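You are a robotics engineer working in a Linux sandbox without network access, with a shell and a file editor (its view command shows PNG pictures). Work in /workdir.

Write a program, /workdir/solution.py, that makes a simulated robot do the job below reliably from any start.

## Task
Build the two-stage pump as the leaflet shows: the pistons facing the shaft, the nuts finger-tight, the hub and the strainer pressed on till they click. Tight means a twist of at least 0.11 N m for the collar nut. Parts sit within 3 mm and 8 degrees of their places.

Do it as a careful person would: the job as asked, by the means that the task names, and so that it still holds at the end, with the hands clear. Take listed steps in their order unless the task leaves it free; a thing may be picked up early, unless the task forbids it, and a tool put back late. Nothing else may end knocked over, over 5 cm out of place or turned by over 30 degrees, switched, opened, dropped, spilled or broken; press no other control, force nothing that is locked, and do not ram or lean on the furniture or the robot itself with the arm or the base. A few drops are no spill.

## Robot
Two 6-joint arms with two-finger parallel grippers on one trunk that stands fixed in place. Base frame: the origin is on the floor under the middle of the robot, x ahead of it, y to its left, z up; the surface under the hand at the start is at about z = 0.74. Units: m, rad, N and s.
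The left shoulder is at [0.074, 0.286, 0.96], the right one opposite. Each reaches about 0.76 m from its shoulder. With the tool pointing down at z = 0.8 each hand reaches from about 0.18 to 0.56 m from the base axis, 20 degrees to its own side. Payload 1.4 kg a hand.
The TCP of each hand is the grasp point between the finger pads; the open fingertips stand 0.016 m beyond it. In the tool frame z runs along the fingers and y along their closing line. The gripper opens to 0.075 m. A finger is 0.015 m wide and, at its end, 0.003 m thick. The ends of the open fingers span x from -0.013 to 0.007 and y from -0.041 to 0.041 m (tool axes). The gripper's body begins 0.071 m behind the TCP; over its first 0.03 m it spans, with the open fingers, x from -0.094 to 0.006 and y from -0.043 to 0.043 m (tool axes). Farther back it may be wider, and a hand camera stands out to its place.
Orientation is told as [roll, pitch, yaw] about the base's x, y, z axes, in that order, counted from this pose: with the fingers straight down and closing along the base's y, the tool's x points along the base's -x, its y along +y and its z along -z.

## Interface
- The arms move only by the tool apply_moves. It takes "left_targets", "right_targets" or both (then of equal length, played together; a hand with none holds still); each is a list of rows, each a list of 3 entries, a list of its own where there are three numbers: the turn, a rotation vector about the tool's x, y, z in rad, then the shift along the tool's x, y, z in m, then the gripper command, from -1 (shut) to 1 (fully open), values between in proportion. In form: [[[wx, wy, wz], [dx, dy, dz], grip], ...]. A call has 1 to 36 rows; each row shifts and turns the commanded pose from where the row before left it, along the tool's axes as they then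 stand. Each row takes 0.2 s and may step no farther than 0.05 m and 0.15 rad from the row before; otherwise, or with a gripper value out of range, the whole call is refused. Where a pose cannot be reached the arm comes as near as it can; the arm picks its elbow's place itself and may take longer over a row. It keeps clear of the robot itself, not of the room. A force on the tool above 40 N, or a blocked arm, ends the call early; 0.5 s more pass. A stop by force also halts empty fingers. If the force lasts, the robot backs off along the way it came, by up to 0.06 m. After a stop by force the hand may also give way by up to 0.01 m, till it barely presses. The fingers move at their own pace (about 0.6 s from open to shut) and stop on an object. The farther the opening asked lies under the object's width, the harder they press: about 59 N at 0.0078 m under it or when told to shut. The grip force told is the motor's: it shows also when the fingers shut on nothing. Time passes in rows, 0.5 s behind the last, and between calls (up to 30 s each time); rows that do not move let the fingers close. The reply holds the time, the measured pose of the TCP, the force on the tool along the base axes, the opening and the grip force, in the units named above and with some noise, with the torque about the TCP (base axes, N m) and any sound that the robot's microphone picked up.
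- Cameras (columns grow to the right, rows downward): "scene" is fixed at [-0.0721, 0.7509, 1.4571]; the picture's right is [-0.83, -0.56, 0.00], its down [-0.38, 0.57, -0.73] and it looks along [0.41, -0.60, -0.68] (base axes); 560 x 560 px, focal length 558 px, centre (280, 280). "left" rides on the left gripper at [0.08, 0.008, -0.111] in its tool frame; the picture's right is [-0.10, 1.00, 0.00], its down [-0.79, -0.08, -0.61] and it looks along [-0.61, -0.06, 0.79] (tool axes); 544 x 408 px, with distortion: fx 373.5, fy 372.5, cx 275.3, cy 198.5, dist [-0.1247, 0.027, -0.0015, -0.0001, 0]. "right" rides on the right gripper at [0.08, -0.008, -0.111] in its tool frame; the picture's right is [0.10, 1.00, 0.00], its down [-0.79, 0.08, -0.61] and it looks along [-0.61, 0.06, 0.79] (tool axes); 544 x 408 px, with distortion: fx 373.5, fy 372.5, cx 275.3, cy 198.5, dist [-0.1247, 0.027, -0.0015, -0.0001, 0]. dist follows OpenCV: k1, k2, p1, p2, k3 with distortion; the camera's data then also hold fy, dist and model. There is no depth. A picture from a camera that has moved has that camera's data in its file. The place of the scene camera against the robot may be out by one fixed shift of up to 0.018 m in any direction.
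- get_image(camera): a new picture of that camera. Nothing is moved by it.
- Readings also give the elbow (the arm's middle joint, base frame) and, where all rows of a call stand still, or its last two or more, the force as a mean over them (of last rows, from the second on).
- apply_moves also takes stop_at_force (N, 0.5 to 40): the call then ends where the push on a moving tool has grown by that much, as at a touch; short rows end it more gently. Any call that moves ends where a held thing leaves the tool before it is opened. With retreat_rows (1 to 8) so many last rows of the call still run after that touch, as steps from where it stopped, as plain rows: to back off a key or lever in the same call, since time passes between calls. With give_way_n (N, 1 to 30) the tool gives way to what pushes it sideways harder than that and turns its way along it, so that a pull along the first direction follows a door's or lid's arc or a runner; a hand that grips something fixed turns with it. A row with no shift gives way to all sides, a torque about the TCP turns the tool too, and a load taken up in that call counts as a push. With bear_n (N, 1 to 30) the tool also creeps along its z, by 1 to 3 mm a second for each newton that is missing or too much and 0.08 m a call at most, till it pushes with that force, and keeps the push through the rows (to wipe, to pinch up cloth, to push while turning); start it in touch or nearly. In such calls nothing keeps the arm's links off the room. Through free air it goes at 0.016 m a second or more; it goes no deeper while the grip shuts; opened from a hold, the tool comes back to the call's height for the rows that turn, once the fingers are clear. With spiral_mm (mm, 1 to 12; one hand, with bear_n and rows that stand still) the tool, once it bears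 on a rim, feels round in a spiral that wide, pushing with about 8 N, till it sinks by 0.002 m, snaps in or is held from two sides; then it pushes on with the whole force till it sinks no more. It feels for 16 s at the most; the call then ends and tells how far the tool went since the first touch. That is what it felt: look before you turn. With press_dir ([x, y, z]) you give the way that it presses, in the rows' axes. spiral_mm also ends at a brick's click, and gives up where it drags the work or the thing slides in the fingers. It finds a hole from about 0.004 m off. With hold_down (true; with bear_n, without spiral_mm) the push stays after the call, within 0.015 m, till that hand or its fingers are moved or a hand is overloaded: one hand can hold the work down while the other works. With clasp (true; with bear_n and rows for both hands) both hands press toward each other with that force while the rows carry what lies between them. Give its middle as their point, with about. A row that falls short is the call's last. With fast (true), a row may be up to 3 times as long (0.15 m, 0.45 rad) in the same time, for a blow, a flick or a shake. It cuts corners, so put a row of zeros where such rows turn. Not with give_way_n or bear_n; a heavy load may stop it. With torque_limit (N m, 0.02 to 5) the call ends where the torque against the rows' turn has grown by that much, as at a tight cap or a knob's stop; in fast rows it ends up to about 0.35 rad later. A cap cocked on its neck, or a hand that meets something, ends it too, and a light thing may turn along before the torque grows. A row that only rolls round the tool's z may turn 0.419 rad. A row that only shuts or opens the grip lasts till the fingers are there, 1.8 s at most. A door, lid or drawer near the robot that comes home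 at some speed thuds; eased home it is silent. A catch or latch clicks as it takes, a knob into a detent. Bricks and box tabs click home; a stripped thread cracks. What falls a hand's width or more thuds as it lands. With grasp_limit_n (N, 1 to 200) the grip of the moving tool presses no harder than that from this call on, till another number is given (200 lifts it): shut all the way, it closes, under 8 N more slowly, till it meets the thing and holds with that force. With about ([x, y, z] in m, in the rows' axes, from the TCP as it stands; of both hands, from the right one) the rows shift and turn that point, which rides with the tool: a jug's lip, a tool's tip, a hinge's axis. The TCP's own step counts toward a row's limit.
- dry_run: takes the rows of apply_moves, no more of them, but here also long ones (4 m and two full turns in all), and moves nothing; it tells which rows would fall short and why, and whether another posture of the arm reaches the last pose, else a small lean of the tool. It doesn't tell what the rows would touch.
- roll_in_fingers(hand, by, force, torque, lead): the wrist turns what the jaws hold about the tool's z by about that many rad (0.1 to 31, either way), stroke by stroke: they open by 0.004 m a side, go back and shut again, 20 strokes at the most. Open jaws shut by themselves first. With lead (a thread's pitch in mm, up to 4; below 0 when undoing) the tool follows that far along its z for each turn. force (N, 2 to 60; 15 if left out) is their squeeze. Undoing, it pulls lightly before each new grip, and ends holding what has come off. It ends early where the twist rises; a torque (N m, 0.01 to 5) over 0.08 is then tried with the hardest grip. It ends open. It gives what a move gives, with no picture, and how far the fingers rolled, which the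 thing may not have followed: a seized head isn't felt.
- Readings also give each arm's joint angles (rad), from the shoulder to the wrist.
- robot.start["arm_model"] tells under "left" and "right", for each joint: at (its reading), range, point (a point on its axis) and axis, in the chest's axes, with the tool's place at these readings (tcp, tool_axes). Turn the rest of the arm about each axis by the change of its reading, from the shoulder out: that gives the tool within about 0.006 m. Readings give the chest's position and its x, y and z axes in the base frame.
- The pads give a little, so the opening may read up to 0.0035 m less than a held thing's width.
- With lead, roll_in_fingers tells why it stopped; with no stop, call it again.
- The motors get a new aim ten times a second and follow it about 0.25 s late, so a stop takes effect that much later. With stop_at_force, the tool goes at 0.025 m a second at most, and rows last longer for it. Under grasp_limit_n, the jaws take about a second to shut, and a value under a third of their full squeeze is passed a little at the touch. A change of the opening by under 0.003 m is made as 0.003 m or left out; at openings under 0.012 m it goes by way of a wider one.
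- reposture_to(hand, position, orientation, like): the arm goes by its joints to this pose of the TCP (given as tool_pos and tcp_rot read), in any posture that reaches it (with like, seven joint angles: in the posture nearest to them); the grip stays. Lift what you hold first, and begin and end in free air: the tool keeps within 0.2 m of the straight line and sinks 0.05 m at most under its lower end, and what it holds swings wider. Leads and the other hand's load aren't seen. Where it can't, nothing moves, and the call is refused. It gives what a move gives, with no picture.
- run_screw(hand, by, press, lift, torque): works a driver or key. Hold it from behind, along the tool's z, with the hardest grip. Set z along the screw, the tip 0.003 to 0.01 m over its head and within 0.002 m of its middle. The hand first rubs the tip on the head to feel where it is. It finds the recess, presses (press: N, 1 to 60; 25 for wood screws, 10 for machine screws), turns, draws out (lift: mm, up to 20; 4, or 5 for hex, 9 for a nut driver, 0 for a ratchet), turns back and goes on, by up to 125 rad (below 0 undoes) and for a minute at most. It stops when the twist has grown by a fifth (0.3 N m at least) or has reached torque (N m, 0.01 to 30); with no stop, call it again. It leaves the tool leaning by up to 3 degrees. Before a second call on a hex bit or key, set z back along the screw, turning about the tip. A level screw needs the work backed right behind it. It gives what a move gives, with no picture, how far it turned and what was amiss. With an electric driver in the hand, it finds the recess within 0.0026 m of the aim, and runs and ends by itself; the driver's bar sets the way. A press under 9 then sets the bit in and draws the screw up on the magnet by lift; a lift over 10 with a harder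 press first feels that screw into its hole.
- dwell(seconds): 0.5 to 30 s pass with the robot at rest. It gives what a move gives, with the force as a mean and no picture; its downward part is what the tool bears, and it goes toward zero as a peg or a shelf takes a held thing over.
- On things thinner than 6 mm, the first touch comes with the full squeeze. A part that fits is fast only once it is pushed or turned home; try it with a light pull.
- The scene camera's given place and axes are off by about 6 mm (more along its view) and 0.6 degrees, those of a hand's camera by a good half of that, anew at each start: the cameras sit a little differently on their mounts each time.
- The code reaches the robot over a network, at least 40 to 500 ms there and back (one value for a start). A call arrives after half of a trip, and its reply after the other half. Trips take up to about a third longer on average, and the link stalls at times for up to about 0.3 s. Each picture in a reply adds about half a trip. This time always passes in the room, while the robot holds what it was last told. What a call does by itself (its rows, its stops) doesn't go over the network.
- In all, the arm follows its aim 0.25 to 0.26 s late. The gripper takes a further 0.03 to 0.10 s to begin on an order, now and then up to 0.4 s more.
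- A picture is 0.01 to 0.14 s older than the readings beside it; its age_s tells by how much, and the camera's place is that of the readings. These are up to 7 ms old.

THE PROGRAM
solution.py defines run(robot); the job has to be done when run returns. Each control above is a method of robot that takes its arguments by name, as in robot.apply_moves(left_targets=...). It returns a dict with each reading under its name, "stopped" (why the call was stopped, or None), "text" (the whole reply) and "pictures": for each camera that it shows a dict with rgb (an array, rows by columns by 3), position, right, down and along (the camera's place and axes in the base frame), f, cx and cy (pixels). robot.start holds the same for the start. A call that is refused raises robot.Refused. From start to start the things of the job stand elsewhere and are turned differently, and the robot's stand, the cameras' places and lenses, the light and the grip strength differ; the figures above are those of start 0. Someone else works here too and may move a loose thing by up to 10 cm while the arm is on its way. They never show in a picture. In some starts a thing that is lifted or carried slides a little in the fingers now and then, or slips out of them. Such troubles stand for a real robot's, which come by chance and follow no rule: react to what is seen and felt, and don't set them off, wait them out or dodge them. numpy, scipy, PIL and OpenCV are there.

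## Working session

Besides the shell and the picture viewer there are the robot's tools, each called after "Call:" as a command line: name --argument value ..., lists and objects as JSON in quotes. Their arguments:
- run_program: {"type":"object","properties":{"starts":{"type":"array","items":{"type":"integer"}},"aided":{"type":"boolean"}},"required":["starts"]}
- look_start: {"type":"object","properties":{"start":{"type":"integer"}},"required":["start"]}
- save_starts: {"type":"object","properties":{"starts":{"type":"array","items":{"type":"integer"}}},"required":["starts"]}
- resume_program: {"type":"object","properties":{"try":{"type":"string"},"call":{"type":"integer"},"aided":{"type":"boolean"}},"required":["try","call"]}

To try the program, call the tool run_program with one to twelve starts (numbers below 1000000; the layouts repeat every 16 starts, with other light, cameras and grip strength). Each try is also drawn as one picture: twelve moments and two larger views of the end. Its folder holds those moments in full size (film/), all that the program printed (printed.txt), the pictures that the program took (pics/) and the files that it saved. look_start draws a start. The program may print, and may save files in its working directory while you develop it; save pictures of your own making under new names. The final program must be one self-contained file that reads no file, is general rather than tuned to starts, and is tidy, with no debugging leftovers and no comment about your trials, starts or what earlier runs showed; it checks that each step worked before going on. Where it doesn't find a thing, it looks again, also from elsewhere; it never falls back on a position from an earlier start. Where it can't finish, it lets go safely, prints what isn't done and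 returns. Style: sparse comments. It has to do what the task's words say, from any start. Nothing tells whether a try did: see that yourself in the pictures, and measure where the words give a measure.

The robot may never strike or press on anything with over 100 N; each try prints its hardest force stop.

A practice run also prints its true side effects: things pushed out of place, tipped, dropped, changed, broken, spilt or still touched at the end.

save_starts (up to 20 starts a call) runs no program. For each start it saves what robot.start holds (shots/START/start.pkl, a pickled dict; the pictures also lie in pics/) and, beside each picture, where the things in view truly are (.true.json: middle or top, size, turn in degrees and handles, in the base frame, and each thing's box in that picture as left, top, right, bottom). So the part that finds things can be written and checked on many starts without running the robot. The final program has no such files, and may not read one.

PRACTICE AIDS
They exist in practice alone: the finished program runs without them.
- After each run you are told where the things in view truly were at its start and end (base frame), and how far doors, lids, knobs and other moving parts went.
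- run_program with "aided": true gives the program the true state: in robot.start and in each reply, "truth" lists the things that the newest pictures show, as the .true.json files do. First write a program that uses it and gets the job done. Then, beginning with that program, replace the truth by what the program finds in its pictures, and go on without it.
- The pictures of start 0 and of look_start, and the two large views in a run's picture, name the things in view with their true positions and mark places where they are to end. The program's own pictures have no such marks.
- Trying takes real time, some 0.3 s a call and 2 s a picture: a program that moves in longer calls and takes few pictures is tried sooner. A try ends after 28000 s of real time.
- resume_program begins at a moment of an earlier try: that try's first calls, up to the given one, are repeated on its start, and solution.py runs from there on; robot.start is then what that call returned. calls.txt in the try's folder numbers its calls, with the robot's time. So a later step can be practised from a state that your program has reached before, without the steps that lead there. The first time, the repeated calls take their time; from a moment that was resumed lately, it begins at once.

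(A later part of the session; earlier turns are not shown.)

```bash
cd /workdir; sed -n '1,/STATE 1 /p' runs/050_start97/log.txt | cut -c1-330 | grep -v '  pump' | head -60; cat src/55_detect.py
```

```text
   6 mount left 0.526 [-0.8 0.7 -0.1 1.2 -1.2 -2.8]
  14 mount right 0.564 [3.3 -0.8 4.7 3.9 1.5 -0.1]
  18 first sight left 0.519 [0.402 0.059 0.740 0.024 0.003 0.022]
  20 pump left 0.511 [2.1 -0.5 -0.3 -10.4 5.0 -1.3]
  22 pump left 0.53 [0.9 1.3 -1.8 4.0 -2.7 1.7]
  24 pump left 0.568 [-0.8 -0.3 2.2 1.3 4.0 -4.7]
  26 pump left 0.511 [0.6 0.1 -1.7 -7.9 1.4 -0.3]
  28 pump left 0.576 [-1.3 -0.6 -0.6 -0.1 3.0 -2.5]
  30 pump left 0.527 [-0.1 0.2 0.5 -5.2 10.1 0.3]
  32 pump left 0.536 [0.147 0.466 0.602 -0.740 -0.948 0.613]
  35 first sight right 0.616 [0.397 0.055 0.742 0.033 0.021 -0.032]
  37 pump right 0.613 [-1.1 0.5 -0.5 -0.3 -1.3 -4.8]
  39 pump right 0.65 [-2.4 0.6 -1.2 4.1 2.1 9.3]
  41 pump right 0.659 [0.7 0.8 2.4 2.3 0.8 -2.5]
  43 pump right 0.597 [-1.6 1.9 -0.7 1.7 -4.7 -3.3]
  45 pump right 0.62 [0.6 0.6 -1.2 4.0 5.0 2.7]
  47 pump right 0.584 [0.0 -1.7 -0.7 1.3 5.0 1.1]
  49 pump right 0.63 [0.1 1.0 0.4 -3.2 5.7 2.4]
  49 pump at [0.402 0.046 0.740 0.000 0.000 -0.005] [2.3 3.2 10.9 -23.5 -35.4 -15.8 -15.3 9.8 -51.5 1.1 0.0 0.8 1.6 10.3 -18.8 -0.4 -1.2 -0.1 -0.2 -0.1 -1.2 2.1] [0.2 3.9 12.3 0.9 19.9 -26.2 -3.2 23.7 -36.2 9.7 0.0 -0.8 2.7 -7.5 -14.4 0.0 -0.7 0.1 1.9 -0.1 3.0 -2.1]
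  49 STATE cal real 115 s sim 104 rss 174 max 196
  49 views 11 0.044 0.0384
  72 missing drive shaft collar nut
  72 views 14 0.0611 0.0581
 102 missing drive shaft
 102 views 16 0.0413 0.0523
 137 missing drive shaft
 137 ('piston element', 5.0) ('coupling hub', 5.0) ('suction strainer', 5.0) ('idler gear', 5.0) ('gear board', 5.0) ('eccentric bearing', 5.0) ('collar nut', 5.0) ('piston element', 5.0) ('collar nut', 5.0) ('piston element', 5.0) ('drive spider', 5.0) ('bronze spacer', 5.0) ('shaft bearing', 5.0) ('bearing carrier', 5.0) ('por
 137 STATE survey real 574 s sim 426 rss 215 max 215
 137 idler gear right 0.685 True tool [13.9 0.0] [0.361 0.115 0.771] 12
 140   seen gear board idler gear piston element collar nut [-0.6 1.6 -0.0 0.0 0.0 -1.2]
 142   part 0.599 0.461 188 [0.1 0.2 1.8 -0.0 0.0 -2.3]
 148   closed 10.7 12 0 [0.3 -0.1 0.1 4.3 2.1 -1.5] [-0.300 -0.600 -0.400]
 150   held 0.591 135 [-0.5 -0.0 0.1 0.7 0.1 -6.8] slid 0.605 wide 0.608 [-1.3 -0.0 0.7 1.7 -5.0 -5.9]
 152   held 0.513 184 [-0.1 -0.0 0.1 0.2 -0.4 2.5] slid 0.515 wide 0.514 [-0.4 -0.0 0.3 0.7 -3.8 3.6]
 152   align [-0.4 1.2 -1.7 -0.3 7.5 -11.1]
 158   held 0.495 184 [-0.082 -0.027 0.069 0.126 -0.395 0.594] slid 0.496 wide 0.496 [-0.3 -0.0 0.3 0.6 -3.1 1.4]
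 158   align [-0.1 -0.0 0.6 -1.5 2.2 5.2]
 159   press 1.09 [0.9 -0.3 -0.5 0.2 -0.1 2.7] [-0.1 0.2 6.1] 
 160   home 0.835 [0.4 0.5 10.4] 
 165   fitted idler gear 0.601 200 [0.5 0.0 0.3 -0.4 16.6 6.5] [0.2 -29.6 21.3 -9.1 14.9 1053.7]
 165 STATE 1 real 623 s sim 486 rss 224 max 224
# ---------------------------------------------------------------- finding parts in a picture

EDGE_SAMPLES, TINT_SAMPLES, TILE = 56, 12, 24
SHIFTS = np.mgrid[-12:13:2, -12:13:2].reshape(2, -1).T


def spaced(weights, count):
    total = np.cumsum(weights)
    return np.searchsorted(total, (np.arange(count) + 0.5) * total[-1] / count)


@functools.cache
def looks(kind, rest, elevation):
    """Poses of a resting part at many turns, with the edges and tints that a camera on the -x side sees of each."""
    shape, pose = kind.shape, kind.rests[rest]
    period = 2 * math.pi if rest else 0 if kind is PLATE else kind.period
    step = 0.0055 if period < math.pi else 0.004 if (kind, rest) == (SHAFT, 1) else 0.008
    count = int(period * max(shape.radius, 0.02) / step) + 1
    rows = []
    for yaw in np.arange(count) * period / count:
        placed = flat(yaw=yaw) @ pose
        middle = carry(placed, shape.middle)
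        eye = carry(inv(placed), middle + 0.27 * rot(Y * elevation * DEG) @ -X)
        edges = shape.outline(eye)
        length = norm(np.cross(shape.tangents[edges], unit(eye - shape.points[edges])))
        edges = edges[spaced(shape.weights[edges] ** 2 * length, EDGE_SAMPLES)]
        tints = shape.true_colours(eye, placed[2, :3])
        tints = tints if len(tints) else np.array([0])
        tints = tints[spaced(np.bincount(shape.patches[tints])[shape.patches[tints]] ** -0.7, TINT_SAMPLES)]
        points = carry(placed, np.vstack([shape.points[edges], shape.spots[tints]])) - middle
        rows.append((shifted(placed, -middle), middle[2], points, shape.tangents[edges] @ placed[:3, :3].T,
                     shape.colours[tints]))
    return [np.array(column) for column in zip(*rows)]


def glare(kind, lying):
    """A lying shaft mirrors the mat, so less of its outline shows."""
    return 0.06 * bool(kind is SHAFT and lying)


def unexplained(view, known):
    """The picture's layers without the edges of the known solids."""
    layers = view.layers()
    marks = np.zeros((8, *layers.shape[1:]), np.uint8)
    for shape, pose in known:
        _, _, pixels, normals, _ = view.edges(shape, pose)
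        marks[layer_of(normals), pixels[:, 1].round().astype(int), pixels[:, 0].round().astype(int)] = 1
    marks = np.array([cv2.dilate(mark, np.ones((7, 7))) for mark in marks]) > 0
    marks = marks | np.roll(marks, 1, 0) | np.roll(marks, -1, 0)
    layers[:8][marks] = np.minimum(layers[:8][marks], 0.15)
    layers[8:] -= 1
    return layers


def suspects(view, wanted, known, area, level=TABLE):
    """Rough poses about that level, with scores, at which the wanted (kind, rest) pairs match the picture."""
    if view.pose[2, 3] < level + 0.05:
        return []
    view = view.shrunk(np.clip((view.pose[2, 3] - level) / 0.26, 0.35, 1))
    layers, eye, border = unexplained(view, known), view.pose[:3, 3], 16
    busy = cv2.blur((layers[:8].max(0) > 0.6).astype(np.float32), (2 * TILE, 2 * TILE)) > 0.05
    layers = np.pad(layers.astype(np.float32), ((0, 0), (border, border), (border, border)))
    strides = np.array([1, layers.shape[2]])
    weights = np.r_[np.full(EDGE_SAMPLES, 1 / EDGE_SAMPLES), np.full(TINT_SAMPLES, 0.3 / TINT_SAMPLES)].astype(np.float32)
    tiles = np.mgrid[TILE // 2:busy.shape[1]:TILE, TILE // 2:busy.shape[0]:TILE].reshape(2, -1).T
    found = []
    for tile, spot in zip(tiles, view.on_level(tiles, level + 0.012)):
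        ray = unit(spot - eye)
        if not busy[tile[1], tile[0]] or norm(spot - eye) > 0.43 or not area(spot):
            continue
        bearing = flat(yaw=math.atan2(ray[1], ray[0]))
        sets = [looks(kind, rest, 8 * round(math.asin(-ray[2]) / DEG / 8)) for kind, rest in wanted]
        poses, heights, points, tangents, tints = (np.concatenate(column) for column in zip(*sets))
        heights = heights + level + 0.003
        points = carry(bearing, points) + (eye + ray * ((heights - eye[2]) / ray[2])[:, None])[:, None]
        pixels, normals, _ = view.normals(points[:, :EDGE_SAMPLES], carry(bearing, tangents))
        pixels = np.concatenate([pixels, view.pixels(points[:, EDGE_SAMPLES:])], 1)
        seen = view.shows(pixels, 0)
        cells = np.round(pixels + border).astype(int) @ strides + np.c_[layer_of(normals), tints] * layers[0].size
        cells = np.where(seen, cells, 0)
        scores = np.vstack([np.einsum("ij,ijk->ik", weights * seen[some],
                                      layers.take(cells[some, :, None] + SHIFTS @ strides, mode="clip"))
                            for some in batches(len(cells))])
        scores /= np.maximum(seen @ weights / weights.sum(), 0.7)[:, None]
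        first = 0
        for (kind, rest), one in zip(wanted, sets):
            own = scores[first:first + len(one[0])]
            k, shift = np.unravel_index(own.argmax(), own.shape)
            if own[k, shift] > 0.38 - glare(kind, rest):
                middle = view.on_level(tile + SHIFTS[shift], heights[first + k])[0]
                found.append((own[k, shift], kind, rest, shifted(bearing @ poses[first + k], middle)))
            first += len(own)
    kept = []
    for suspect in sorted(found, key=lambda row: -row[0]):
        score, kind, rest, pose = suspect
        middle = carry(pose, kind.shape.middle)
        near = [other for other in kept if norm(carry(other[3], other[1].shape.middle) - middle) < 0.014]
        odd = rest >= kind.usual
        if odd and (sum(other[2] >= other[1].usual for other in kept) > 11 or sum(other[1] is kind for other in near) > 3):
            continue
        if not any(other[1:3] == (kind, rest) or other[0] > score + 0.15 for other in near):
            kept.append(suspect)
    return kept


def tint_match(view, kind, pose, others):
    """How well the part's coloured faces show their colours; the worst face counts most."""
    shape = kind.shape
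    index = shape.true_colours(carry(inv(pose), view.pose[:3, 3]), pose[2, :3])
    index = index[view.clear(carry(pose, shape.spots[index] + shape.spot_normals[index] * 1.5 * MM), others)]
    columns, rows = view.pixels(carry(pose, shape.spots[index])).T.round().astype(int)
    shown = view.tints[shape.colours[index] - WARM, rows % view.rgb.shape[0], columns % view.rgb.shape[1]]
    patches = shape.patches[index]
    return min([(shown[patches == patch].sum() + 3) / ((patches == patch).sum() + 3) for patch in set(patches)] + [1])


def refit(view, kind, pose, others, spread):
    """Fits a resting part whose place is known to about `spread` mm."""
    about = frame(carry(pose, kind.shape.middle))
    far = 2.6 * spread * MM * view.focal[0] / norm(about[:3, 3] - view.pose[:3, 3])
    reaches = [reach for reach in (12, 7, 4) if reach < far] + [3, 2]
    if tilt_of(pose) < LEVEL:
        sigma = sizes((spread, spread, 2), (0, 0, 6 if kind.period and kind is not PLATE else 0))
        return Fit([(view, kind.shape, pose, others)], about, sigma, reaches)
    sigma = sizes((spread, spread, 3), 6)
    rolled = [pose @ flat(yaw=spin) for spin in turns(72 if kind is SHAFT else 360)]
    fits = [Fit([(view, kind.shape, pose, others)], about, sigma, [max(reaches[0], 6), *reaches[1:]]) for pose in rolled]
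    best, pose = max(zip(fits, rolled), key=lambda pair: pair[0].quality)
    for _ in range(2 if best.quality > 0.22 else 0):
        fit = best_fit([(view, kind.shape, best.move @ pose, others)], about, sigma, (4, 3, 2), scatter(sizes(1.5, 3), 7))
        gain, fit.move = fit.quality - best.quality, fit.move @ best.move
        best = fit
        if gain < 0.03:
            break
    return best


def spin_scores(view, marks, poses, others):
    """How much of the marks is seen in the picture, for each of their poses."""
    scores = []
    for pose in poses:
        _, _, pixels, normals, weight = view.edges(marks, pose, others)
        offsets, strength = view.crossings(pixels, normals, 2) if len(weight) else (np.zeros((0, 1)), 0)
        scores.append(weight @ ((strength * np.exp(-0.5 * offsets ** 2)).max(1) - 0.15))
    return np.array(scores)


def spin_shaft(view, part, others):
    """Turns the shaft's model, tooth by tooth, till its eccentric lies on that in the pictures."""
    poses = [part.pose @ flat(yaw=k * SHAFT.period) for k in range(10)]
    scores = 0.6 * part.spins + spin_scores(view, SHAFT.shape, poses, others)
    note("  throw", scores - scores.max())  #dbg
    part.pose, part.spins = poses[scores.argmax()], np.roll(scores, -scores.argmax())


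def spin_plate(view, part, others):
    """Turns the port plate's model till its holes lie on those in the pictures."""
    yaws, level = np.arange(120) * 3 * DEG, part.pose @ flat(yaw=-yaw_of(part.pose))
    boss = [(PLATE_BOSS, part.pose)]
    part.spins = 0.7 * part.spins + spin_scores(view, PLATE_HOLES, [level @ flat(yaw=yaw) for yaw in yaws], others + boss)
    part.pose = level @ flat(yaw=yaws[part.spins.argmax()])
    part.pose = Fit([(view, PLATE_HOLES, part.pose, others + boss)], part.pose, sizes(0, (0, 0, 2)), (3, 2)).move @ part.pose


def candidates(view, scene, floor_for):
    """Kinds and rough poses for the loose parts in a picture."""
    eye, kinds = view.pose[:3, 3], [kind for kind in KINDS if len(scene.fitted(kind)) < kind.count]
    astray = [(kind, rest) for kind in kinds if kind in scene.astray for rest in range(len(kind.rests))]
    found = suspects(view, [(kind, rest) for kind in kinds for rest in range(kind.usual)], scene.fixed(), scene.in_reach)
    if astray:
        known = scene.solids([part for part in scene.loose() if part.kind in scene.astray and not (part.upright and part.belief > 3)])
        found += suspects(view, astray, known, scene.in_reach)
        for level in TABLE + np.array([0.045, 0.08]):
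            found += suspects(view, astray, known, lambda spot: scene.floor.grown(15)[scene.floor.cells(spot)] > level - 0.02, level)
    for _, kind, _, rough in found:
        roughs = [rough]
        if kind is PISTON and tilt_of(rough) < LEVEL or kind is STRAINER and abs(rough[2, 2]) < 0.1:
            roughs.append(turned(rough, Z * math.pi, carry(rough, X * -1.5 * MM if kind is PISTON else kind.shape.middle)))
        yield from ((kind, pose) for rough in roughs for pose in scene.footings(kind, rough, eye, floor_for(kind)))
    for part in scene.loose():
        if not part.upright and norm(part.middle - eye) < 0.36 and view.shows(view.pixels(part.middle[None])).all():
            yield part.kind, part.pose


def sightings(view, scene):
    """The loose parts that a picture shows, the surest first."""
    known, found, eye, floor_for = scene.fixed(), [], view.pose[:3, 3], functools.cache(scene.floor_for)
    for kind, placed in candidates(view, scene, floor_for):
        fit = refit(view, kind, placed, known, 2)
        if tilt_of(placed) > LEVEL and fit.quality > 0.25:
            pose = fit.move @ placed
            bedded = floor_for(kind).bed(pose, kind.cloud, eye - carry(pose, kind.shape.middle))
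            if norm(bedded[:3, 3] - pose[:3, 3]) > 3 * MM:
                fit, placed = refit(view, kind, bedded, known, 2), bedded
        part = Part(kind, fit.move @ placed)
        part.lift, part.range = fit.state[2], norm(part.middle - eye)
        match = min(fit.quality, fit.weakest + 0.12) + glare(kind, tilt_of(placed) > 1)
        part.belief = (match - 0.25) * math.sqrt(min(fit.count, 500)) / 5
        if tilt_of(placed) > LEVEL:
            afloat = -floor_for(kind).rise(part.pose[None], kind.cloud, 1.5)[0]
            part.belief *= 0.9 * (not part.upright) * np.clip(1.6 - afloat / (8 * MM), 0.3, 1)
        if part.belief > 0.25:
            part.belief *= min(1, 1.4 * tint_match(view, kind, part.pose, known)) ** 2
            found += [part] * bool(part.belief > 0.25)
    kept = []
    for part in sorted(found, key=lambda part: -part.belief):
        cloud = carry(part.pose, part.kind.cloud)
        outlines = [cv2.convexHull(view.pixels(carry(other.pose, other.kind.shape.hull)).astype(np.float32))
                    for other in kept if other.kind is not BOARD or part.kind is BOARD or part.middle[2] < TABLE + 0.02]
        samples = view.pixels(cloud[::max(1, len(cloud) // 40)]).tolist()
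        if np.mean([any(cv2.pointPolygonTest(outline, sample, False) > 0 for outline in outlines) for sample in samples]) < 0.45:
            kept.append(part)
    return kept


def take_stock(view, scene, close=False):
    """Updates the loose parts by a picture; a close one is trusted over what was known. Returns those it shows."""
    seen, shifts = [], []
    for new in sightings(view, scene):
        new.pose = shifted(new.pose, -Z * new.lift * new.upright)
        twins = [part for part in scene.guesses if part.kind is new.kind and part not in seen and not part.fitted
                 and norm(part.middle - new.middle) < 0.018 and part.pose[:3, 2] @ new.pose[:3, 2] > 0.9
                 and part.upright == new.upright]
        part = twins[0] if twins else new
        if twins:
            shifts += [new.middle - part.middle] * bool(new.upright and new.range < 0.3)
            if new.range < part.range or close and new.range < 0.3:
                spin = yaw_of(inv(new.pose) @ part.pose) * new.upright
                rest = wrap(spin, part.kind.period) if part.kind.period and part.kind is not PLATE else 0
                part.pose = new.pose @ flat(yaw=spin - rest)
                part.range = new.range
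            part.belief, part.lift = min(part.belief + new.belief, 5), new.lift
        else:
            scene.guesses.append(new)
        if part.kind is PLATE:
            new.spins = part.spins
            spin_plate(view, new, scene.fixed())
            part.spins, part.pose = new.spins, part.pose @ flat(yaw=yaw_of(inv(part.pose) @ new.pose))
        seen.append(part)
    for part in [part for part in scene.guesses if not part.fitted and part not in seen]:
        if close and shifts and norm(part.middle - view.tool[:3, 3]) < 0.16 and not scene.by_pump(part):
            part.pose = shifted(part.pose, np.median(shifts, 0) * [1, 1, 0])
        others = scene.solids([part] + [other for other in scene.parts if other not in seen and not other.fitted
                                        and norm(other.middle - part.middle) < 0.02])
        if norm(part.middle - view.pose[:3, 3]) < 0.36 and view.clear(carry(part.pose, part.kind.crown), others).mean() > 0.85:
            if refit(view, part.kind, part.pose, others, 3).quality < 0.35 - glare(part.kind, not part.upright):
                part.belief = part.belief * 0.4 - 0.3
    scene.sort_out()
    return seen
```

```bash
cd /workdir; cat src/70_survey.py; sed -n '/^class Part/,$p' src/50_scene.py
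```

```text
# ---------------------------------------------------------------- looking around

def heading_of(arm, point):
    away = np.asarray(point)[:2] - arm.chain.shoulder[:2]
    return math.atan2(away[1], away[0])


def gaze(arm, point, height, rotation):
    """The tool pose at that height from which the camera sees the point beside the fingertips."""
    ray, eye = rotation @ [-0.42, 0, 0.91], rotation @ arm.mount[:3, 3]
    return frame(point - ray * (point[2] - height - eye[2]) / ray[2] - eye, rotation)


def leaning(heading, yaw, outward, sideways=0.0):
    return rot(Z * heading) @ rot([sideways, -outward, 0]) @ rot(Z * yaw) @ DOWN


def scan_for_pump(view):
    """Likely poses of the pump housing, the best first."""
    offsets = np.mgrid[-0.16:0.16:0.004, -0.2:0.2:0.004].reshape(2, -1).T
    found, layers = [], view.layers()
    for yaw in np.arange(-20, 21, 5) * DEG:
        pose = flat(0.45, 0.04, TABLE, yaw)
        _, points, _, normals, _ = (column[::4] for column in view.edges(HOUSING, pose))
        score = np.zeros(len(offsets))
        for some in batches(len(offsets)):
            pixels = view.pixels(points + np.pad(offsets[some], ((0, 0), (0, 1)))[:, None])
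            cell = np.clip(np.round(pixels), 0, np.array(view.rgb.shape[1::-1]) - 1).astype(int)
            score[some] = (layers[layer_of(normals), cell[..., 1], cell[..., 0]] * view.shows(pixels)).mean(1)
        for _ in range(3):
            k = score.argmax()
            found.append((score[k], shifted(pose, np.r_[offsets[k], 0])))
            score[norm(offsets - offsets[k]) < 0.015] = -1
    return [pose for _, pose in sorted(found, key=lambda pair: -pair[0])[:10]]


class Survey:
    """Finds the pump, measures both arms against it, and finds the parts."""

    def __init__(self, arms, scene):
        self.arms, self.scene, self.views, self.round = arms, scene, [], 0
        self.blanket = Relief([slab(0.1, 0.7, -0.7, 0.7, 0.86), slab(0.66, 0.9, -0.7, 0.7, 0.95),
                               slab(0.71, 0.9, -0.7, 0.7, 1.05)], scene.ground)

    def cover(self):
        """Heights that also clear the parts whose places aren't known."""
        return self.blanket if self.scene.pump is None else Relief(self.scene.skins(()), self.blanket)

    def park(self, arm, relief):
        heading = math.copysign(55 * DEG, arm.chain.shoulder[1])
        pose = frame(np.r_[arm.chain.shoulder[:2] + polar(0.27, heading), 0.96], leaning(heading, 0, 0.1))
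        if norm(arm.pose[:3, 3] - pose[:3, 3]) > 0.03:
            arm.travel(pose, relief)

    def make_way(self, arm, relief):
        for other in self.arms:
            if other is not arm:
                self.park(other, relief)

    def visit(self, arm, pose):
        """The view from a tool pose, or None if the arm can't get there."""
        for known in (False, True)[:1 + bool(self.scene.parts)]:
            with contextlib.suppress(Trouble):
                relief = self.scene.relief() if known else self.cover()
                self.make_way(arm, relief)
                arm.travel(pose, relief)
                return arm.look()
        return None

    def peek(self, arm, point, yaw, height, outward=0.0, sideways=0.0):
        poses = np.array([gaze(arm, point, height, leaning(heading_of(arm, point), yaw * DEG, outward + more, sideways))
                          for more in np.arange(0, 0.5, 0.05)])
        able = np.flatnonzero(arm.chain.solve(poses)[1] > 0.05)
        return self.visit(arm, poses[able[0]]) if len(able) else None

    def measure_camera(self, arm):
        views = [arm.look()]
        for width in (0.04, 0.015):
            arm.open(width)
            views.append(arm.look())
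        quality = arm.find_mount(views)
        note("mount", arm.side, quality, untwist(inv(twist(arm.told_mounts[0])) @ arm.mount) * 1e3)  #dbg
        arm.open(0)
        arm.sight = arm.look()

    def first_sight(self, arm, view):
        """Fits the pump while the arm's errors are still unknown."""
        fits = []
        for pose in scan_for_pump(view):
            about = pose @ frame(Z * 0.03)
            fit = best_fit([(view, HOUSING, pose, ())], about, sizes(20, 4), (12, 8, 5, 3, 2), scatter(sizes(4, 3), 4), 0.55)
            fits.append((fit.quality, fit.move @ pose))
            if fit.quality > 0.55:
                break
        quality, pose = max(fits, key=lambda pair: pair[0])
        note("first sight", arm.side, quality, untwist(pose))  #dbg
        if quality < 0.47:
            return False
        if self.scene.pump is None:
            self.scene.pump = flat(*pose[:2, 3], TABLE, yaw_of(pose))
        fit = Fit([(view, HOUSING, pose, ())], frame(view.tool[:3, 3]), sizes(10, 3), (3, 2))
        arm.chain.learn(view.joints, view.reading, self.scene.pump @ inv(fit.move @ pose) @ view.tool, fit.info)
        return True

    def measure_arm(self, arm):
        rounds = [(0, 0.96, 0.15, 0), (-45, 0.89, 0.45, 0.1), (-90, 0.95, 0.1, -0.12), (-50, 0.9, -0.1, 0.12),
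                  (-5, 0.89, 0.4, -0.12), (40, 0.97, 0.35, 0.15), (90, 0.9, 0.2, -0.05), (35, 0.9, 0.0, -0.12)]
        for stance in rounds:
            view = self.peek(arm, np.r_[(0.45, 0.04) if self.scene.pump is None else self.scene.pump[:2, 3], 0.78], *stance)
            if not view:
                continue
            self.views.append(copy.copy(view))
            if not arm.chain.sightings:
                self.first_sight(arm, view)
                continue
            fit = best_fit([(view, HOUSING, self.scene.pump, ())], frame(view.tool[:3, 3]), sizes(10, 2),
                           (12, 8, 5, 3, 2), scatter(sizes(3, 1), 8), 0.55)
            note("pump", arm.side, fit.quality, fit.state * 1e3)  #dbg
            if fit.quality > 0.45:
                arm.adjust(view, fit)
        if len(arm.chain.sightings) < 4:
            raise Failure("the pump housing can't be found")

    def centre_on_robot(self):
        """Moves the pump in the model to where it leaves the shoulders at their given places."""
        given = np.array([arm.chain.shoulder for arm in self.arms])
        found = np.array([carry(arm.chain.base, arm.chain.shoulder) for arm in self.arms])
        turn = wrap(math.atan2(*np.diff(given, axis=0)[0, 1::-1]) - math.atan2(*np.diff(found, axis=0)[0, 1::-1]))
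        move = flat(*given.mean(0)[:2], 0, turn) @ flat(*-found.mean(0)[:2])
        self.scene.pump = move @ self.scene.pump
        for arm in self.arms:
            arm.chain.rebase(move)
            arm.offset = np.eye(4)

    def worth(self, view, spots):
        """How well a view shows each of the spots."""
        rays = view.pose[:3, 3] - spots
        seen = view.shows(view.pixels(spots + 0.02 * np.array([X, Y, -X, -Y, 2 * Z])[:, None])).all(0)
        seen &= view.clear(spots, [(HOUSING, self.scene.pump)])
        return seen * np.minimum(1, (0.31 / norm(rays)) ** 2 * unit(rays)[:, 2] / 0.8) * (norm(rays) < 0.4)

    def viewpoints(self, spots, need):
        """Arms and tool poses that show each of the spots as well as it needs."""
        options, worth = [], []
        for arm in self.arms:
            poses = np.array([frame(np.r_[arm.chain.shoulder[:2] + polar(radius, heading), 0.91],
                                    leaning(heading, yaw * DEG, outward))
                              for heading in (np.arange(-90, 91, 15) + 6 * self.round % 15) * DEG
                              for radius in (0.2, 0.27, 0.34, 0.41, 0.48)
                              for yaw in np.arange(-80, 81, 40) + 17 * self.round % 40 - 17 for outward in (-0.25, 0, 0.25)])
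            view = copy.copy(arm.sight)
            poses = poses[self.blanket.rise(poses, hand_cloud(0), MARGIN) < -0.01]
            for pose in poses[strain(arm, poses, self.blanket) < 0.9]:
                view.pose = pose @ arm.mount
                options.append((arm, pose))
                worth.append(self.worth(view, spots))
        worth, chosen = np.array(worth), []
        while (gain := np.minimum(worth, need).sum(1)).max() > 0.012 * len(spots):
            chosen.append(options[gain.argmax()])
            need = np.maximum(need - worth[gain.argmax()], 0)
            worth[gain.argmax()] = 0
        note("views", len(chosen), need.mean(), (need > 0.3).mean())  #dbg
        return sorted(chosen, key=lambda option: -heading_of(option[0], option[1][:, 3]) * option[0].chain.shoulder[1])

    def locate(self, arm, view, shift=3, turn=1):
        """Corrects the tool's pose by the pump, if the view shows enough of it."""
        scene = self.scene
        marks = [(HOUSING, scene.pump)] + [part.solid for kind in (PLATE, CARRIER) for part in scene.fitted(kind)]
        if not view.shows(view.pixels(carry(scene.pump, HOUSING.points[::20]))).mean() > 0.15:
            return False
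        others = self.nearby(arm, view)
        sights = [(view, shape, pose, [other for other in others if other[1] is not pose]) for shape, pose in marks]
        sigma = sizes(shift, turn)
        fit = best_fit(sights, frame(view.tool[:3, 3]), sigma, (9, 4, 2), scatter(sigma * 0.6, 4), 0.5)
        note("  pump", fit.quality, fit.count, fit.state * 1e3, fit.spread * 1e3)  #dbg
        found = fit.quality > 0.42 and fit.weakest > 0.25 and fit.count > 60
        if found:
            arm.adjust(view, fit)
        show(view, "pump", sights)  #dbg
        return found

    def nearby(self, arm, view, without=()):
        """The solids that may hide something in this arm's view."""
        held = [(arm.load.kind.shape, view.tool @ arm.hold)] if arm.load and arm.load not in without else []
        return held + [solid for solid in self.scene.solids([arm.load, *without])
                       if norm(solid[1][:2, 3] - view.tool[:2, 3]) < 0.16 + solid[0].radius]

    def tour(self, spots, need, done):
        """Looks over the spots till `done()` says that it is enough."""
        chosen = self.viewpoints(spots, need)
        self.round += 1
        for arm in sorted(self.arms, key=lambda arm: -sum(owner is arm for owner, _ in chosen)):
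            for pose in (pose for owner, pose in chosen if owner is arm and not done()):
                if view := self.visit(arm, pose):
                    self.locate(arm, view)
                    take_stock(view, self.scene)
                    show(view, "stock", [(view, *part.solid, ()) for part in self.scene.loose()])  #dbg
        return done()

    def spots(self, centre=(0.44, 0.03), span=(0.24, 0.53)):
        grid = np.mgrid[-span[0]:span[0]:0.025, -span[1]:span[1]:0.025].reshape(2, -1).T + centre
        grid = grid[np.array([self.scene.in_reach(spot) for spot in grid])]
        return np.c_[grid, self.scene.floor.heights[self.scene.floor.cells(grid)] + 0.012]

    def find_parts(self):
        scene, spots = self.scene, self.spots()
        need = np.full(len(spots), 0.75)
        while self.views:
            view = self.views.pop()
            view.arm.place(view)
            if len(self.views) % 2 and self.locate(view.arm, view):
                take_stock(view, scene)
                need = np.maximum(need - self.worth(view, spots) * 0.7, 0)
        for attempt in range(3):
            scene.astray = set(scene.missing() if attempt > 1 else ())
            if self.tour(spots, need, lambda: not scene.missing()):
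                break
            note("missing", [kind.name for kind in scene.missing()])  #dbg
            need = np.full(len(spots), 0.9)
        scene.patch = ConvexHull(np.vstack([carry(pose, shape.hull)[:, :2] for shape, pose in scene.solids()])).equations

    def review(self, part):
        """Looks afresh at a part and what is around it."""
        spots = self.spots(part.middle[:2], (0.05, 0.05))
        for other in self.scene.loose():
            other.range = np.inf
        if len(spots):
            self.tour(spots, np.full(len(spots), 1.0), lambda: False)

    def search(self, kind, place):
        """Looks for a part that has gone: first around its last place, then everywhere."""
        def done():
            return kind not in self.scene.missing()

        self.scene.astray.add(kind)
        note("SEARCH", kind.name, place)  #dbg
        for spots in (self.spots(place[:2], (0.08, 0.08)), self.spots(place[:2], (0.15, 0.15)), self.spots(), self.spots()):
            if done() or len(spots) and self.tour(spots, np.full(len(spots), 1.3), done):
                return
        if not self.scene.loose(kind):
            raise Failure(f"no {kind.name} can be found")

    def calibrate(self):
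        for arm in self.arms:
            self.park(arm, self.blanket)
            self.measure_camera(arm)
        for arm in self.arms:
            self.measure_arm(arm)
        for _ in range(3):
            self.centre_on_robot()
        self.scene.sort_out()
        note("pump at", untwist(self.scene.pump), [arm.chain.errors * 1e3 for arm in self.arms])  #dbg
class Part:
    def __init__(self, kind, pose):
        self.kind, self.pose, self.fitted = kind, pose, False
        self.belief, self.range, self.lift, self.spins = 5.0, 0.0, 0.0, 0.0

    @property
    def solid(self):
        return self.kind.shape, self.pose

    @property
    def middle(self):
        return carry(self.pose, self.kind.shape.middle)

    @property
    def upright(self):
        return tilt_of(self.pose) < LEVEL


class Relief:
    """The height of everything over the table. Where the hand is above it, it can also come and go straight up."""
    CELL, CORNER, SIZE = 1.5 * MM, np.array([-0.1, -0.8]), (740, 1070)

    def __init__(self, clouds=(), base=None):
        self.heights = np.full(self.SIZE, TABLE, np.float32) if base is None else base.heights.copy()
        for cloud in clouds:
            np.maximum.at(self.heights, self.cells(cloud), cloud[:, 2].astype(np.float32))
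        self._grown = {}

    def cells(self, points):
        cell = np.clip((points[..., :2] - self.CORNER) / self.CELL, 0, np.array(self.SIZE) - 1).astype(np.int32)
        return cell[..., 0], cell[..., 1]

    def grown(self, margin):
        if margin not in self._grown:
            size = 2 * round(abs(margin) * MM / self.CELL) + 1
            disc = cv2.getStructuringElement(cv2.MORPH_ELLIPSE, (size, size))
            self._grown[margin] = (cv2.dilate if margin > 0 else cv2.erode)(self.heights, disc)
        return self._grown[margin]

    def hides(self, eyes, point):
        """Whether something stands between each eye and the point."""
        lines = point + (eyes - point)[:, None] * np.linspace(0, 0.9, 50)[:, None]
        return (self.grown(1.5)[self.cells(lines)] > lines[..., 2]).any(1) | behind_trunk(eyes, point)

    def bed(self, pose, cloud, ray):
        """The pose, slid a little along the ray till the cloud just touches; unchanged if there is no such place."""
        poses = np.array([shifted(pose, ray / ray[2] * height) for height in np.arange(-10, 11) * MM])
        gap = np.abs(self.rise(poses, cloud, -3))
        return poses[gap.argmin()] if gap.min() < MM else pose

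    def rise(self, poses, cloud, margin):
        """How far each pose would have to rise for the cloud to clear all that is within `margin` mm sideways."""
        heights, result = self.grown(margin), [np.zeros(0)]
        for some in (np.asarray(poses[rows], np.float32) for rows in batches(len(poses))):
            points = cloud.astype(np.float32) @ some[:, :3, :3].transpose(0, 2, 1) + some[:, None, :3, 3]
            result.append((heights[self.cells(points)] - points[..., 2]).max(1))
        return np.concatenate(result)


def slab(x0, x1, y0, y1, height):
    grid = np.mgrid[x0:x1:MM, y0:y1:MM].reshape(2, -1).T
    return np.c_[grid, np.full(len(grid), height)]


class Scene:
    """The pump and the parts. `guesses` holds all that was ever sighted, `parts` the likeliest set of them.
    Parts of the `astray` kinds may lie on anything and in any way. `clicked` tells that a snap fit was heard to take."""

    def __init__(self):
        self.pump, self.guesses, self.parts, self.astray, self.clicked = None, [], [], set(), False
        self.ground = Relief([slab(-0.1, 0.155, -0.435, 0.435, 0.845)])
        self.floor = self.ground

    def on_pump(self, x=0.0, y=0.0, z=0.0, yaw=0.0):
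        return self.pump @ flat(x * MM, y * MM, z * MM, yaw)

    def by_pump(self, part, within=0.14):
        return norm(carry(inv(self.pump), part.middle)[:2]) < within

    @staticmethod
    def in_reach(spot):
        return 0.16 < spot[0] < 0.73 and abs(spot[1]) < 0.62

    def loose(self, kind=None):
        return [part for part in self.parts if not part.fitted and kind in (None, part.kind)]

    def fitted(self, kind=None):
        return [part for part in self.parts if part.fitted and kind in (None, part.kind)]

    def missing(self):
        return [kind for kind in KINDS if sum(part.kind is kind and part.belief > 0.8 for part in self.parts) < kind.count]

    def fixed(self):
        return [(HOUSING, self.pump)] + [part.solid for part in self.fitted()]

    def solids(self, without=()):
        return [(HOUSING, self.pump)] + [part.solid for part in self.parts if part not in without]

    def sort_out(self):
        self.guesses, self.parts = [part for part in self.guesses if part.belief > 0], []
        for part in sorted(self.guesses, key=lambda part: -part.belief - 10 * part.fitted):
            inside = any(other.kind.shape.envelops(carry(inv(other.pose) @ part.pose, part.kind.cloud)).mean() > 0.25
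                         for other in self.loose() if norm(other.middle - part.middle) < 0.12)
            if part.fitted or not inside and sum(other.kind is part.kind for other in self.parts) < part.kind.count:
                self.parts.append(part)
        self.floor = Relief(self.skins([part for part in self.loose() if part.kind is not BOARD]), self.ground)

    def lose(self, part):
        self.guesses = [other for other in self.guesses if other.kind is not part.kind or other in self.parts]
        part.belief, part.fitted = 0, False
        self.sort_out()

    def floor_for(self, kind):
        if kind in self.astray and kind is not BOARD:
            return Relief(self.skins(self.loose(kind)), self.ground)
        return self.ground if kind is BOARD else self.floor

    def footings(self, kind, pose, eye, floor):
        """The poses along the line of sight at which the part would rest on the floor."""
        middle, level = carry(pose, kind.shape.middle), tilt_of(pose) < LEVEL
        foot = carry(pose, kind.shape.hull)[:, 2].min()
        slide = (eye - middle) / (eye - middle)[2]
        track = middle + slide * (TABLE - foot + np.arange(0, 0.1, 0.002))[:, None]
        reach = np.vstack([np.zeros(2), polar(kind.radius * 0.8, turns(90))])[:5 if kind in self.astray else 1]
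        heights = np.unique(floor.heights[floor.cells(track[:, None, :2] + reach)].round(3))
        last = 0.0
        for height in heights if level else np.r_[TABLE, heights]:
            placed = shifted(pose, slide * (height - foot))
            cloud = carry(placed, kind.cloud)
            gap = cloud[:, 2] - floor.heights[floor.cells(cloud)]
            borne = abs(floor.heights[floor.cells(carry(placed, kind.shape.middle))] - height) < MM
            if not level:
                borne = gap.min() < 6 * MM
            elif kind in self.astray:
                borne = (np.abs(gap[cloud[:, 2] < height + 2 * MM]) < 2.5 * MM).mean() > 0.4
            if borne and (gap < -4 * MM).mean() < 0.1 and height > last + (2 if level else 7) * MM:
                last = height
                yield placed

    def skins(self, without):
        return [carry(self.pump, HOUSING_SKIN)] + [carry(part.pose, part.kind.skin) for part in self.parts
                                                   if part not in without]

    def relief(self, without=()):
        """All that is known, with a ramp behind it where the leaflet may lean."""
        relief = Relief(self.skins(without), self.ground)
        xs, ys = (Relief.CORNER[k] + Relief.CELL * np.arange(Relief.SIZE[k]) for k in (0, 1))
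        foot = np.where(np.abs(ys - self.pump[1, 3]) < 0.4, max(0.6, self.pump[0, 3] + 0.16), 0.8)
        for part in self.loose():
            beside = np.abs(ys - part.middle[1]) < 0.12
            foot[beside] = np.maximum(foot[beside], part.middle[0] + part.kind.radius + 0.025)
        relief.heights = np.maximum(relief.heights, np.clip(TABLE + 1.7 * (xs[:, None] - foot), 0, 1.03), dtype=np.float32)
        return relief

    def free_spots(self, part):
        """Places well clear of everything else, within the patch of table on which things were found."""
        grid = np.mgrid[0.2:0.6:0.02, -0.5:0.5:0.02].reshape(2, -1).T
        grid = grid[(grid @ self.patch[:, :2].T + self.patch[:, 2] < -0.012 - part.kind.radius / 2).all(1)]
        relief = self.relief([part])
        room = cv2.distanceTransform((relief.heights < TABLE + MM).astype(np.uint8), cv2.DIST_L2, 5) * Relief.CELL
        room = room[relief.cells(grid)] - part.kind.radius
        roomy = room > np.clip(room.max(initial=0) - 0.005, 0.008, 0.022)
        return grid[roomy], room[roomy]
```

```bash
cd /workdir; cat dev/vv.py; cat dev/lib.py | head -60; ls runs/050_start97/v | head -32 | tr '\n' ' '; grep survey -B1 runs/050_start97/log.txt | cut -c300-900
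```

```text
import sys; sys.path.insert(0,'/workdir/dev')
from dl import *
# usage: vv.py RUN[_start] name-substrings... [-r radius] [-n cols] [-s scale] [-c] (clean too)
a=sys.argv[1:]; opt={'-r':0,'-n':3,'-s':0}
clean='-c' in a; a=[x for x in a if x!='-c']
for k in opt:
    if k in a: i=a.index(k); opt[k]=float(a[i+1]); del a[i:i+2]
d=sorted(glob.glob('/workdir/runs/%s*'%(a[0] if '_' in a[0] else '%03d_'%int(a[0]))))[0]
fs=[f for p in a[1:] for f in sorted(glob.glob(d+'/v/*')) if (('%04d_'%int(p.split(':')[0]) in f.split('/')[-1][:5] and p.partition(':')[2] in f) if p[0].isdigit() else p in f.split('/')[-1])]
ims=[]
for f in fs:
    v=pickle.load(open(f,'rb')); px=np.vstack(v['px']+[np.zeros((0,2))])
    if opt['-r']:
        r=opt['-r']; s=opt['-s'] or 210/r; c=(px.min(0)+px.max(0))/2 if len(px) else np.array([272,150]); im=crop(v['rgb'],c,r,s); q=(c+r-px)*s
    else:
        s=opt['-s'] or 1; im=cv2.resize(v['rgb'][:300],None,fx=s,fy=s,interpolation=cv2.INTER_CUBIC)[::-1,::-1].copy(); q=np.array(im.shape[1::-1])-1-((px+.5)*s-.5)
    if clean: ims.append(im.copy())
    for u in np.round(q).astype(int):
        if 0<=u[0]<im.shape[1] and 0<=u[1]<im.shape[0]: im[u[1]:u[1]+1+(s>2.5),u[0]:u[0]+1+(s>2.5)]=(255,255,0)
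    cv2.putText(im,f.split('/')[-1][:-4],(3,12),0,.4,(255,80,255),1); ims.append(im)
mont(ims,int(opt['-n']),'/workdir/tmp/v.png'); print(len(ims))
import glob,sys,os,time
sys.path.insert(0,'/workdir/dev')
from dl import *
for _f in sorted(glob.glob('/workdir/src/*.py')):
    exec(compile(open(_f).read(),_f,'exec'),globals())
exec(compile(open('/workdir/dev/dbg.py').read(),'dbg.py','exec'),globals())
MOUNTS = {"left": [0.0806, 0.0077, -0.1108, -0.4957, -0.5469, 1.6021], "right": [0.0806, -0.0077, -0.1108, -0.5330, -0.4832, 1.4163]}
_init=Arm.__init__
def _init2(s,robot,side,scene): _init(s,robot,side,scene); s.mount=twist(np.array(MOUNTS[side]))
Arm.__init__=_init2
def overlay(v,items,s=2,roi=None,col=(255,255,0)):
    im=cv2.resize(v.rgb,None,fx=s,fy=s,interpolation=cv2.INTER_CUBIC)
    for it in items:
        _,_,px,n,w=v.edges(it[0],it[1],it[2] if len(it)>2 else ())
        for u in px:
            q=np.round((u+0.5)*s-0.5).astype(int)
            if s>=4: cv2.circle(im,tuple(int(a) for a in q),1,col,-1)
            else: im[max(q[1],0):q[1]+1+(s>2),max(q[0],0):q[0]+1+(s>2)]=col
    if roi is not None:
        c,r=roi; c=np.round(np.array(c)*s).astype(int); r=int(r*s); im=np.pad(im,((r,r),(r,r),(0,0)))[max(c[1],0):max(c[1],0)+2*r,max(c[0],0):max(c[0],0)+2*r]
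    return im[::-1,::-1]
def state(run,tag='survey'):
    global REC
    class R: n=0
    REC=R(); job=load_state(glob.glob(f'/workdir/runs/{run}*/state_{tag}.pkl')[0]); REC=None
    job.scene.__dict__.setdefault('astray',set())
    for a in job.arms: a.offset=np.eye(4); a.scene=job.scene
    for v in job.survey.views: v.arm.place(v)
    return job
def score_scene(sc,truth,verbose=True):
    TP=truth_parts([t for t in truth if t['name']!='gear board']); pairs=[]
    for q in TP:
        c=[(norm((p.middle-q.middle)[:2]),i) for i,p in enumerate(sc.parts) if p.kind is q.kind]
        if c and min(c)[0]<.04: pairs.append((q,sc.parts[min(c)[1]]))
        else: print('MISSING',q.kind.name,q.middle)
    a=np.array([q.middle[:2] for q,p in pairs]); b=np.array([p.middle[:2] for q,p in pairs]); u,_,vt=np.linalg.svd((b-b.mean(0)).T@(a-a.mean(0))); R=u@vt
    e=(b-b.mean(0))-(a-a.mean(0))@R.T; th=math.atan2(R[1,0],R[0,0]); out=[]
    for (q,p),d in zip(pairs,e):
        dy=wrap(yaw_of(p.pose)-yaw_of(q.pose)-th,q.kind.period)/DEG if q.kind.period and q.upright else math.acos(np.clip(p.pose[:3,2]@q.pose[:3,2],-1,1))/DEG
        out.append('%s b%.1f e%.0f z%.0f y%.0f'%(q.kind.name.split()[-1][:4],p.belief,norm(d)*1e3,(p.middle-q.middle)[2]*1e3,dy))
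    if verbose: print(' | '.join(out))
    print('extra',[(p.kind.name,round(p.belief,1),p.middle.round(2)) for p in sc.guesses if p not in [b for a,b in pairs]])
def view_of(run,pat,job=None):
    f=sorted(glob.glob(glob.glob('/workdir/runs/%s*'%run)[0]+'/v/%s'%pat))[0]; v=pickle.load(open(f,'rb'))
    V=View.__new__(View); V.__dict__.update(v['cam']); V.rgb=v['rgb']; V._slopes=V._tints=None; V.opening=v['opening']; V.pose=v['mount']
    mask=np.zeros(V.rgb.shape[:2],np.uint8)
    for side,shape in FINGERS.items():
        for wedge in shape.pieces: cv2.fillConvexPoly(mask,cv2.convexHull(np.round(V.pixels(wedge.corners()*MM+Y*side*V.opening/2)).astype(np.int32)),1)
    V.blocked=cv2.dilate(mask,np.ones((5,5),np.uint8))>0; V.pose=v['pose']; V.tool=v['tool']; V.rec=v
    if job: V.arm=job.arms[v['side']=='right']
    return V
0049_0001_pump.pkl 0049_0002_pump.pkl 0049_0003_pump.pkl 0049_0004_pump.pkl 0049_0005_pump.pkl 0049_0006_pump.pkl 0049_0007_pump.pkl 0049_0008_pump.pkl 0051_0009_stock.pkl 0053_0010_stock.pkl 0055_0011_stock.pkl 0057_0012_stock.pkl 0059_0013_stock.pkl 0061_0014_pump.pkl 0061_0015_stock.pkl 0064_0016_stock.pkl 0066_0017_stock.pkl 0068_0018_stock.pkl 0070_0019_stock.pkl 0072_0020_stock.pkl 0075_0021_stock.pkl 0077_0022_stock.pkl 0079_0023_stock.pkl 0081_0024_stock.pkl 0083_0025_stock.pkl 0085_0026_stock.pkl 0087_0027_pump.pkl 0087_0028_stock.pkl 0089_0029_pump.pkl 0089_0030_stock.pkl 0092_0031_stock.pkl 0094_0032_stock.pkl  ('bearing carrier', 5.0) ('port plate', 5.0) ('collar nut', 4.0) ('drive shaft', 0.6)
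```

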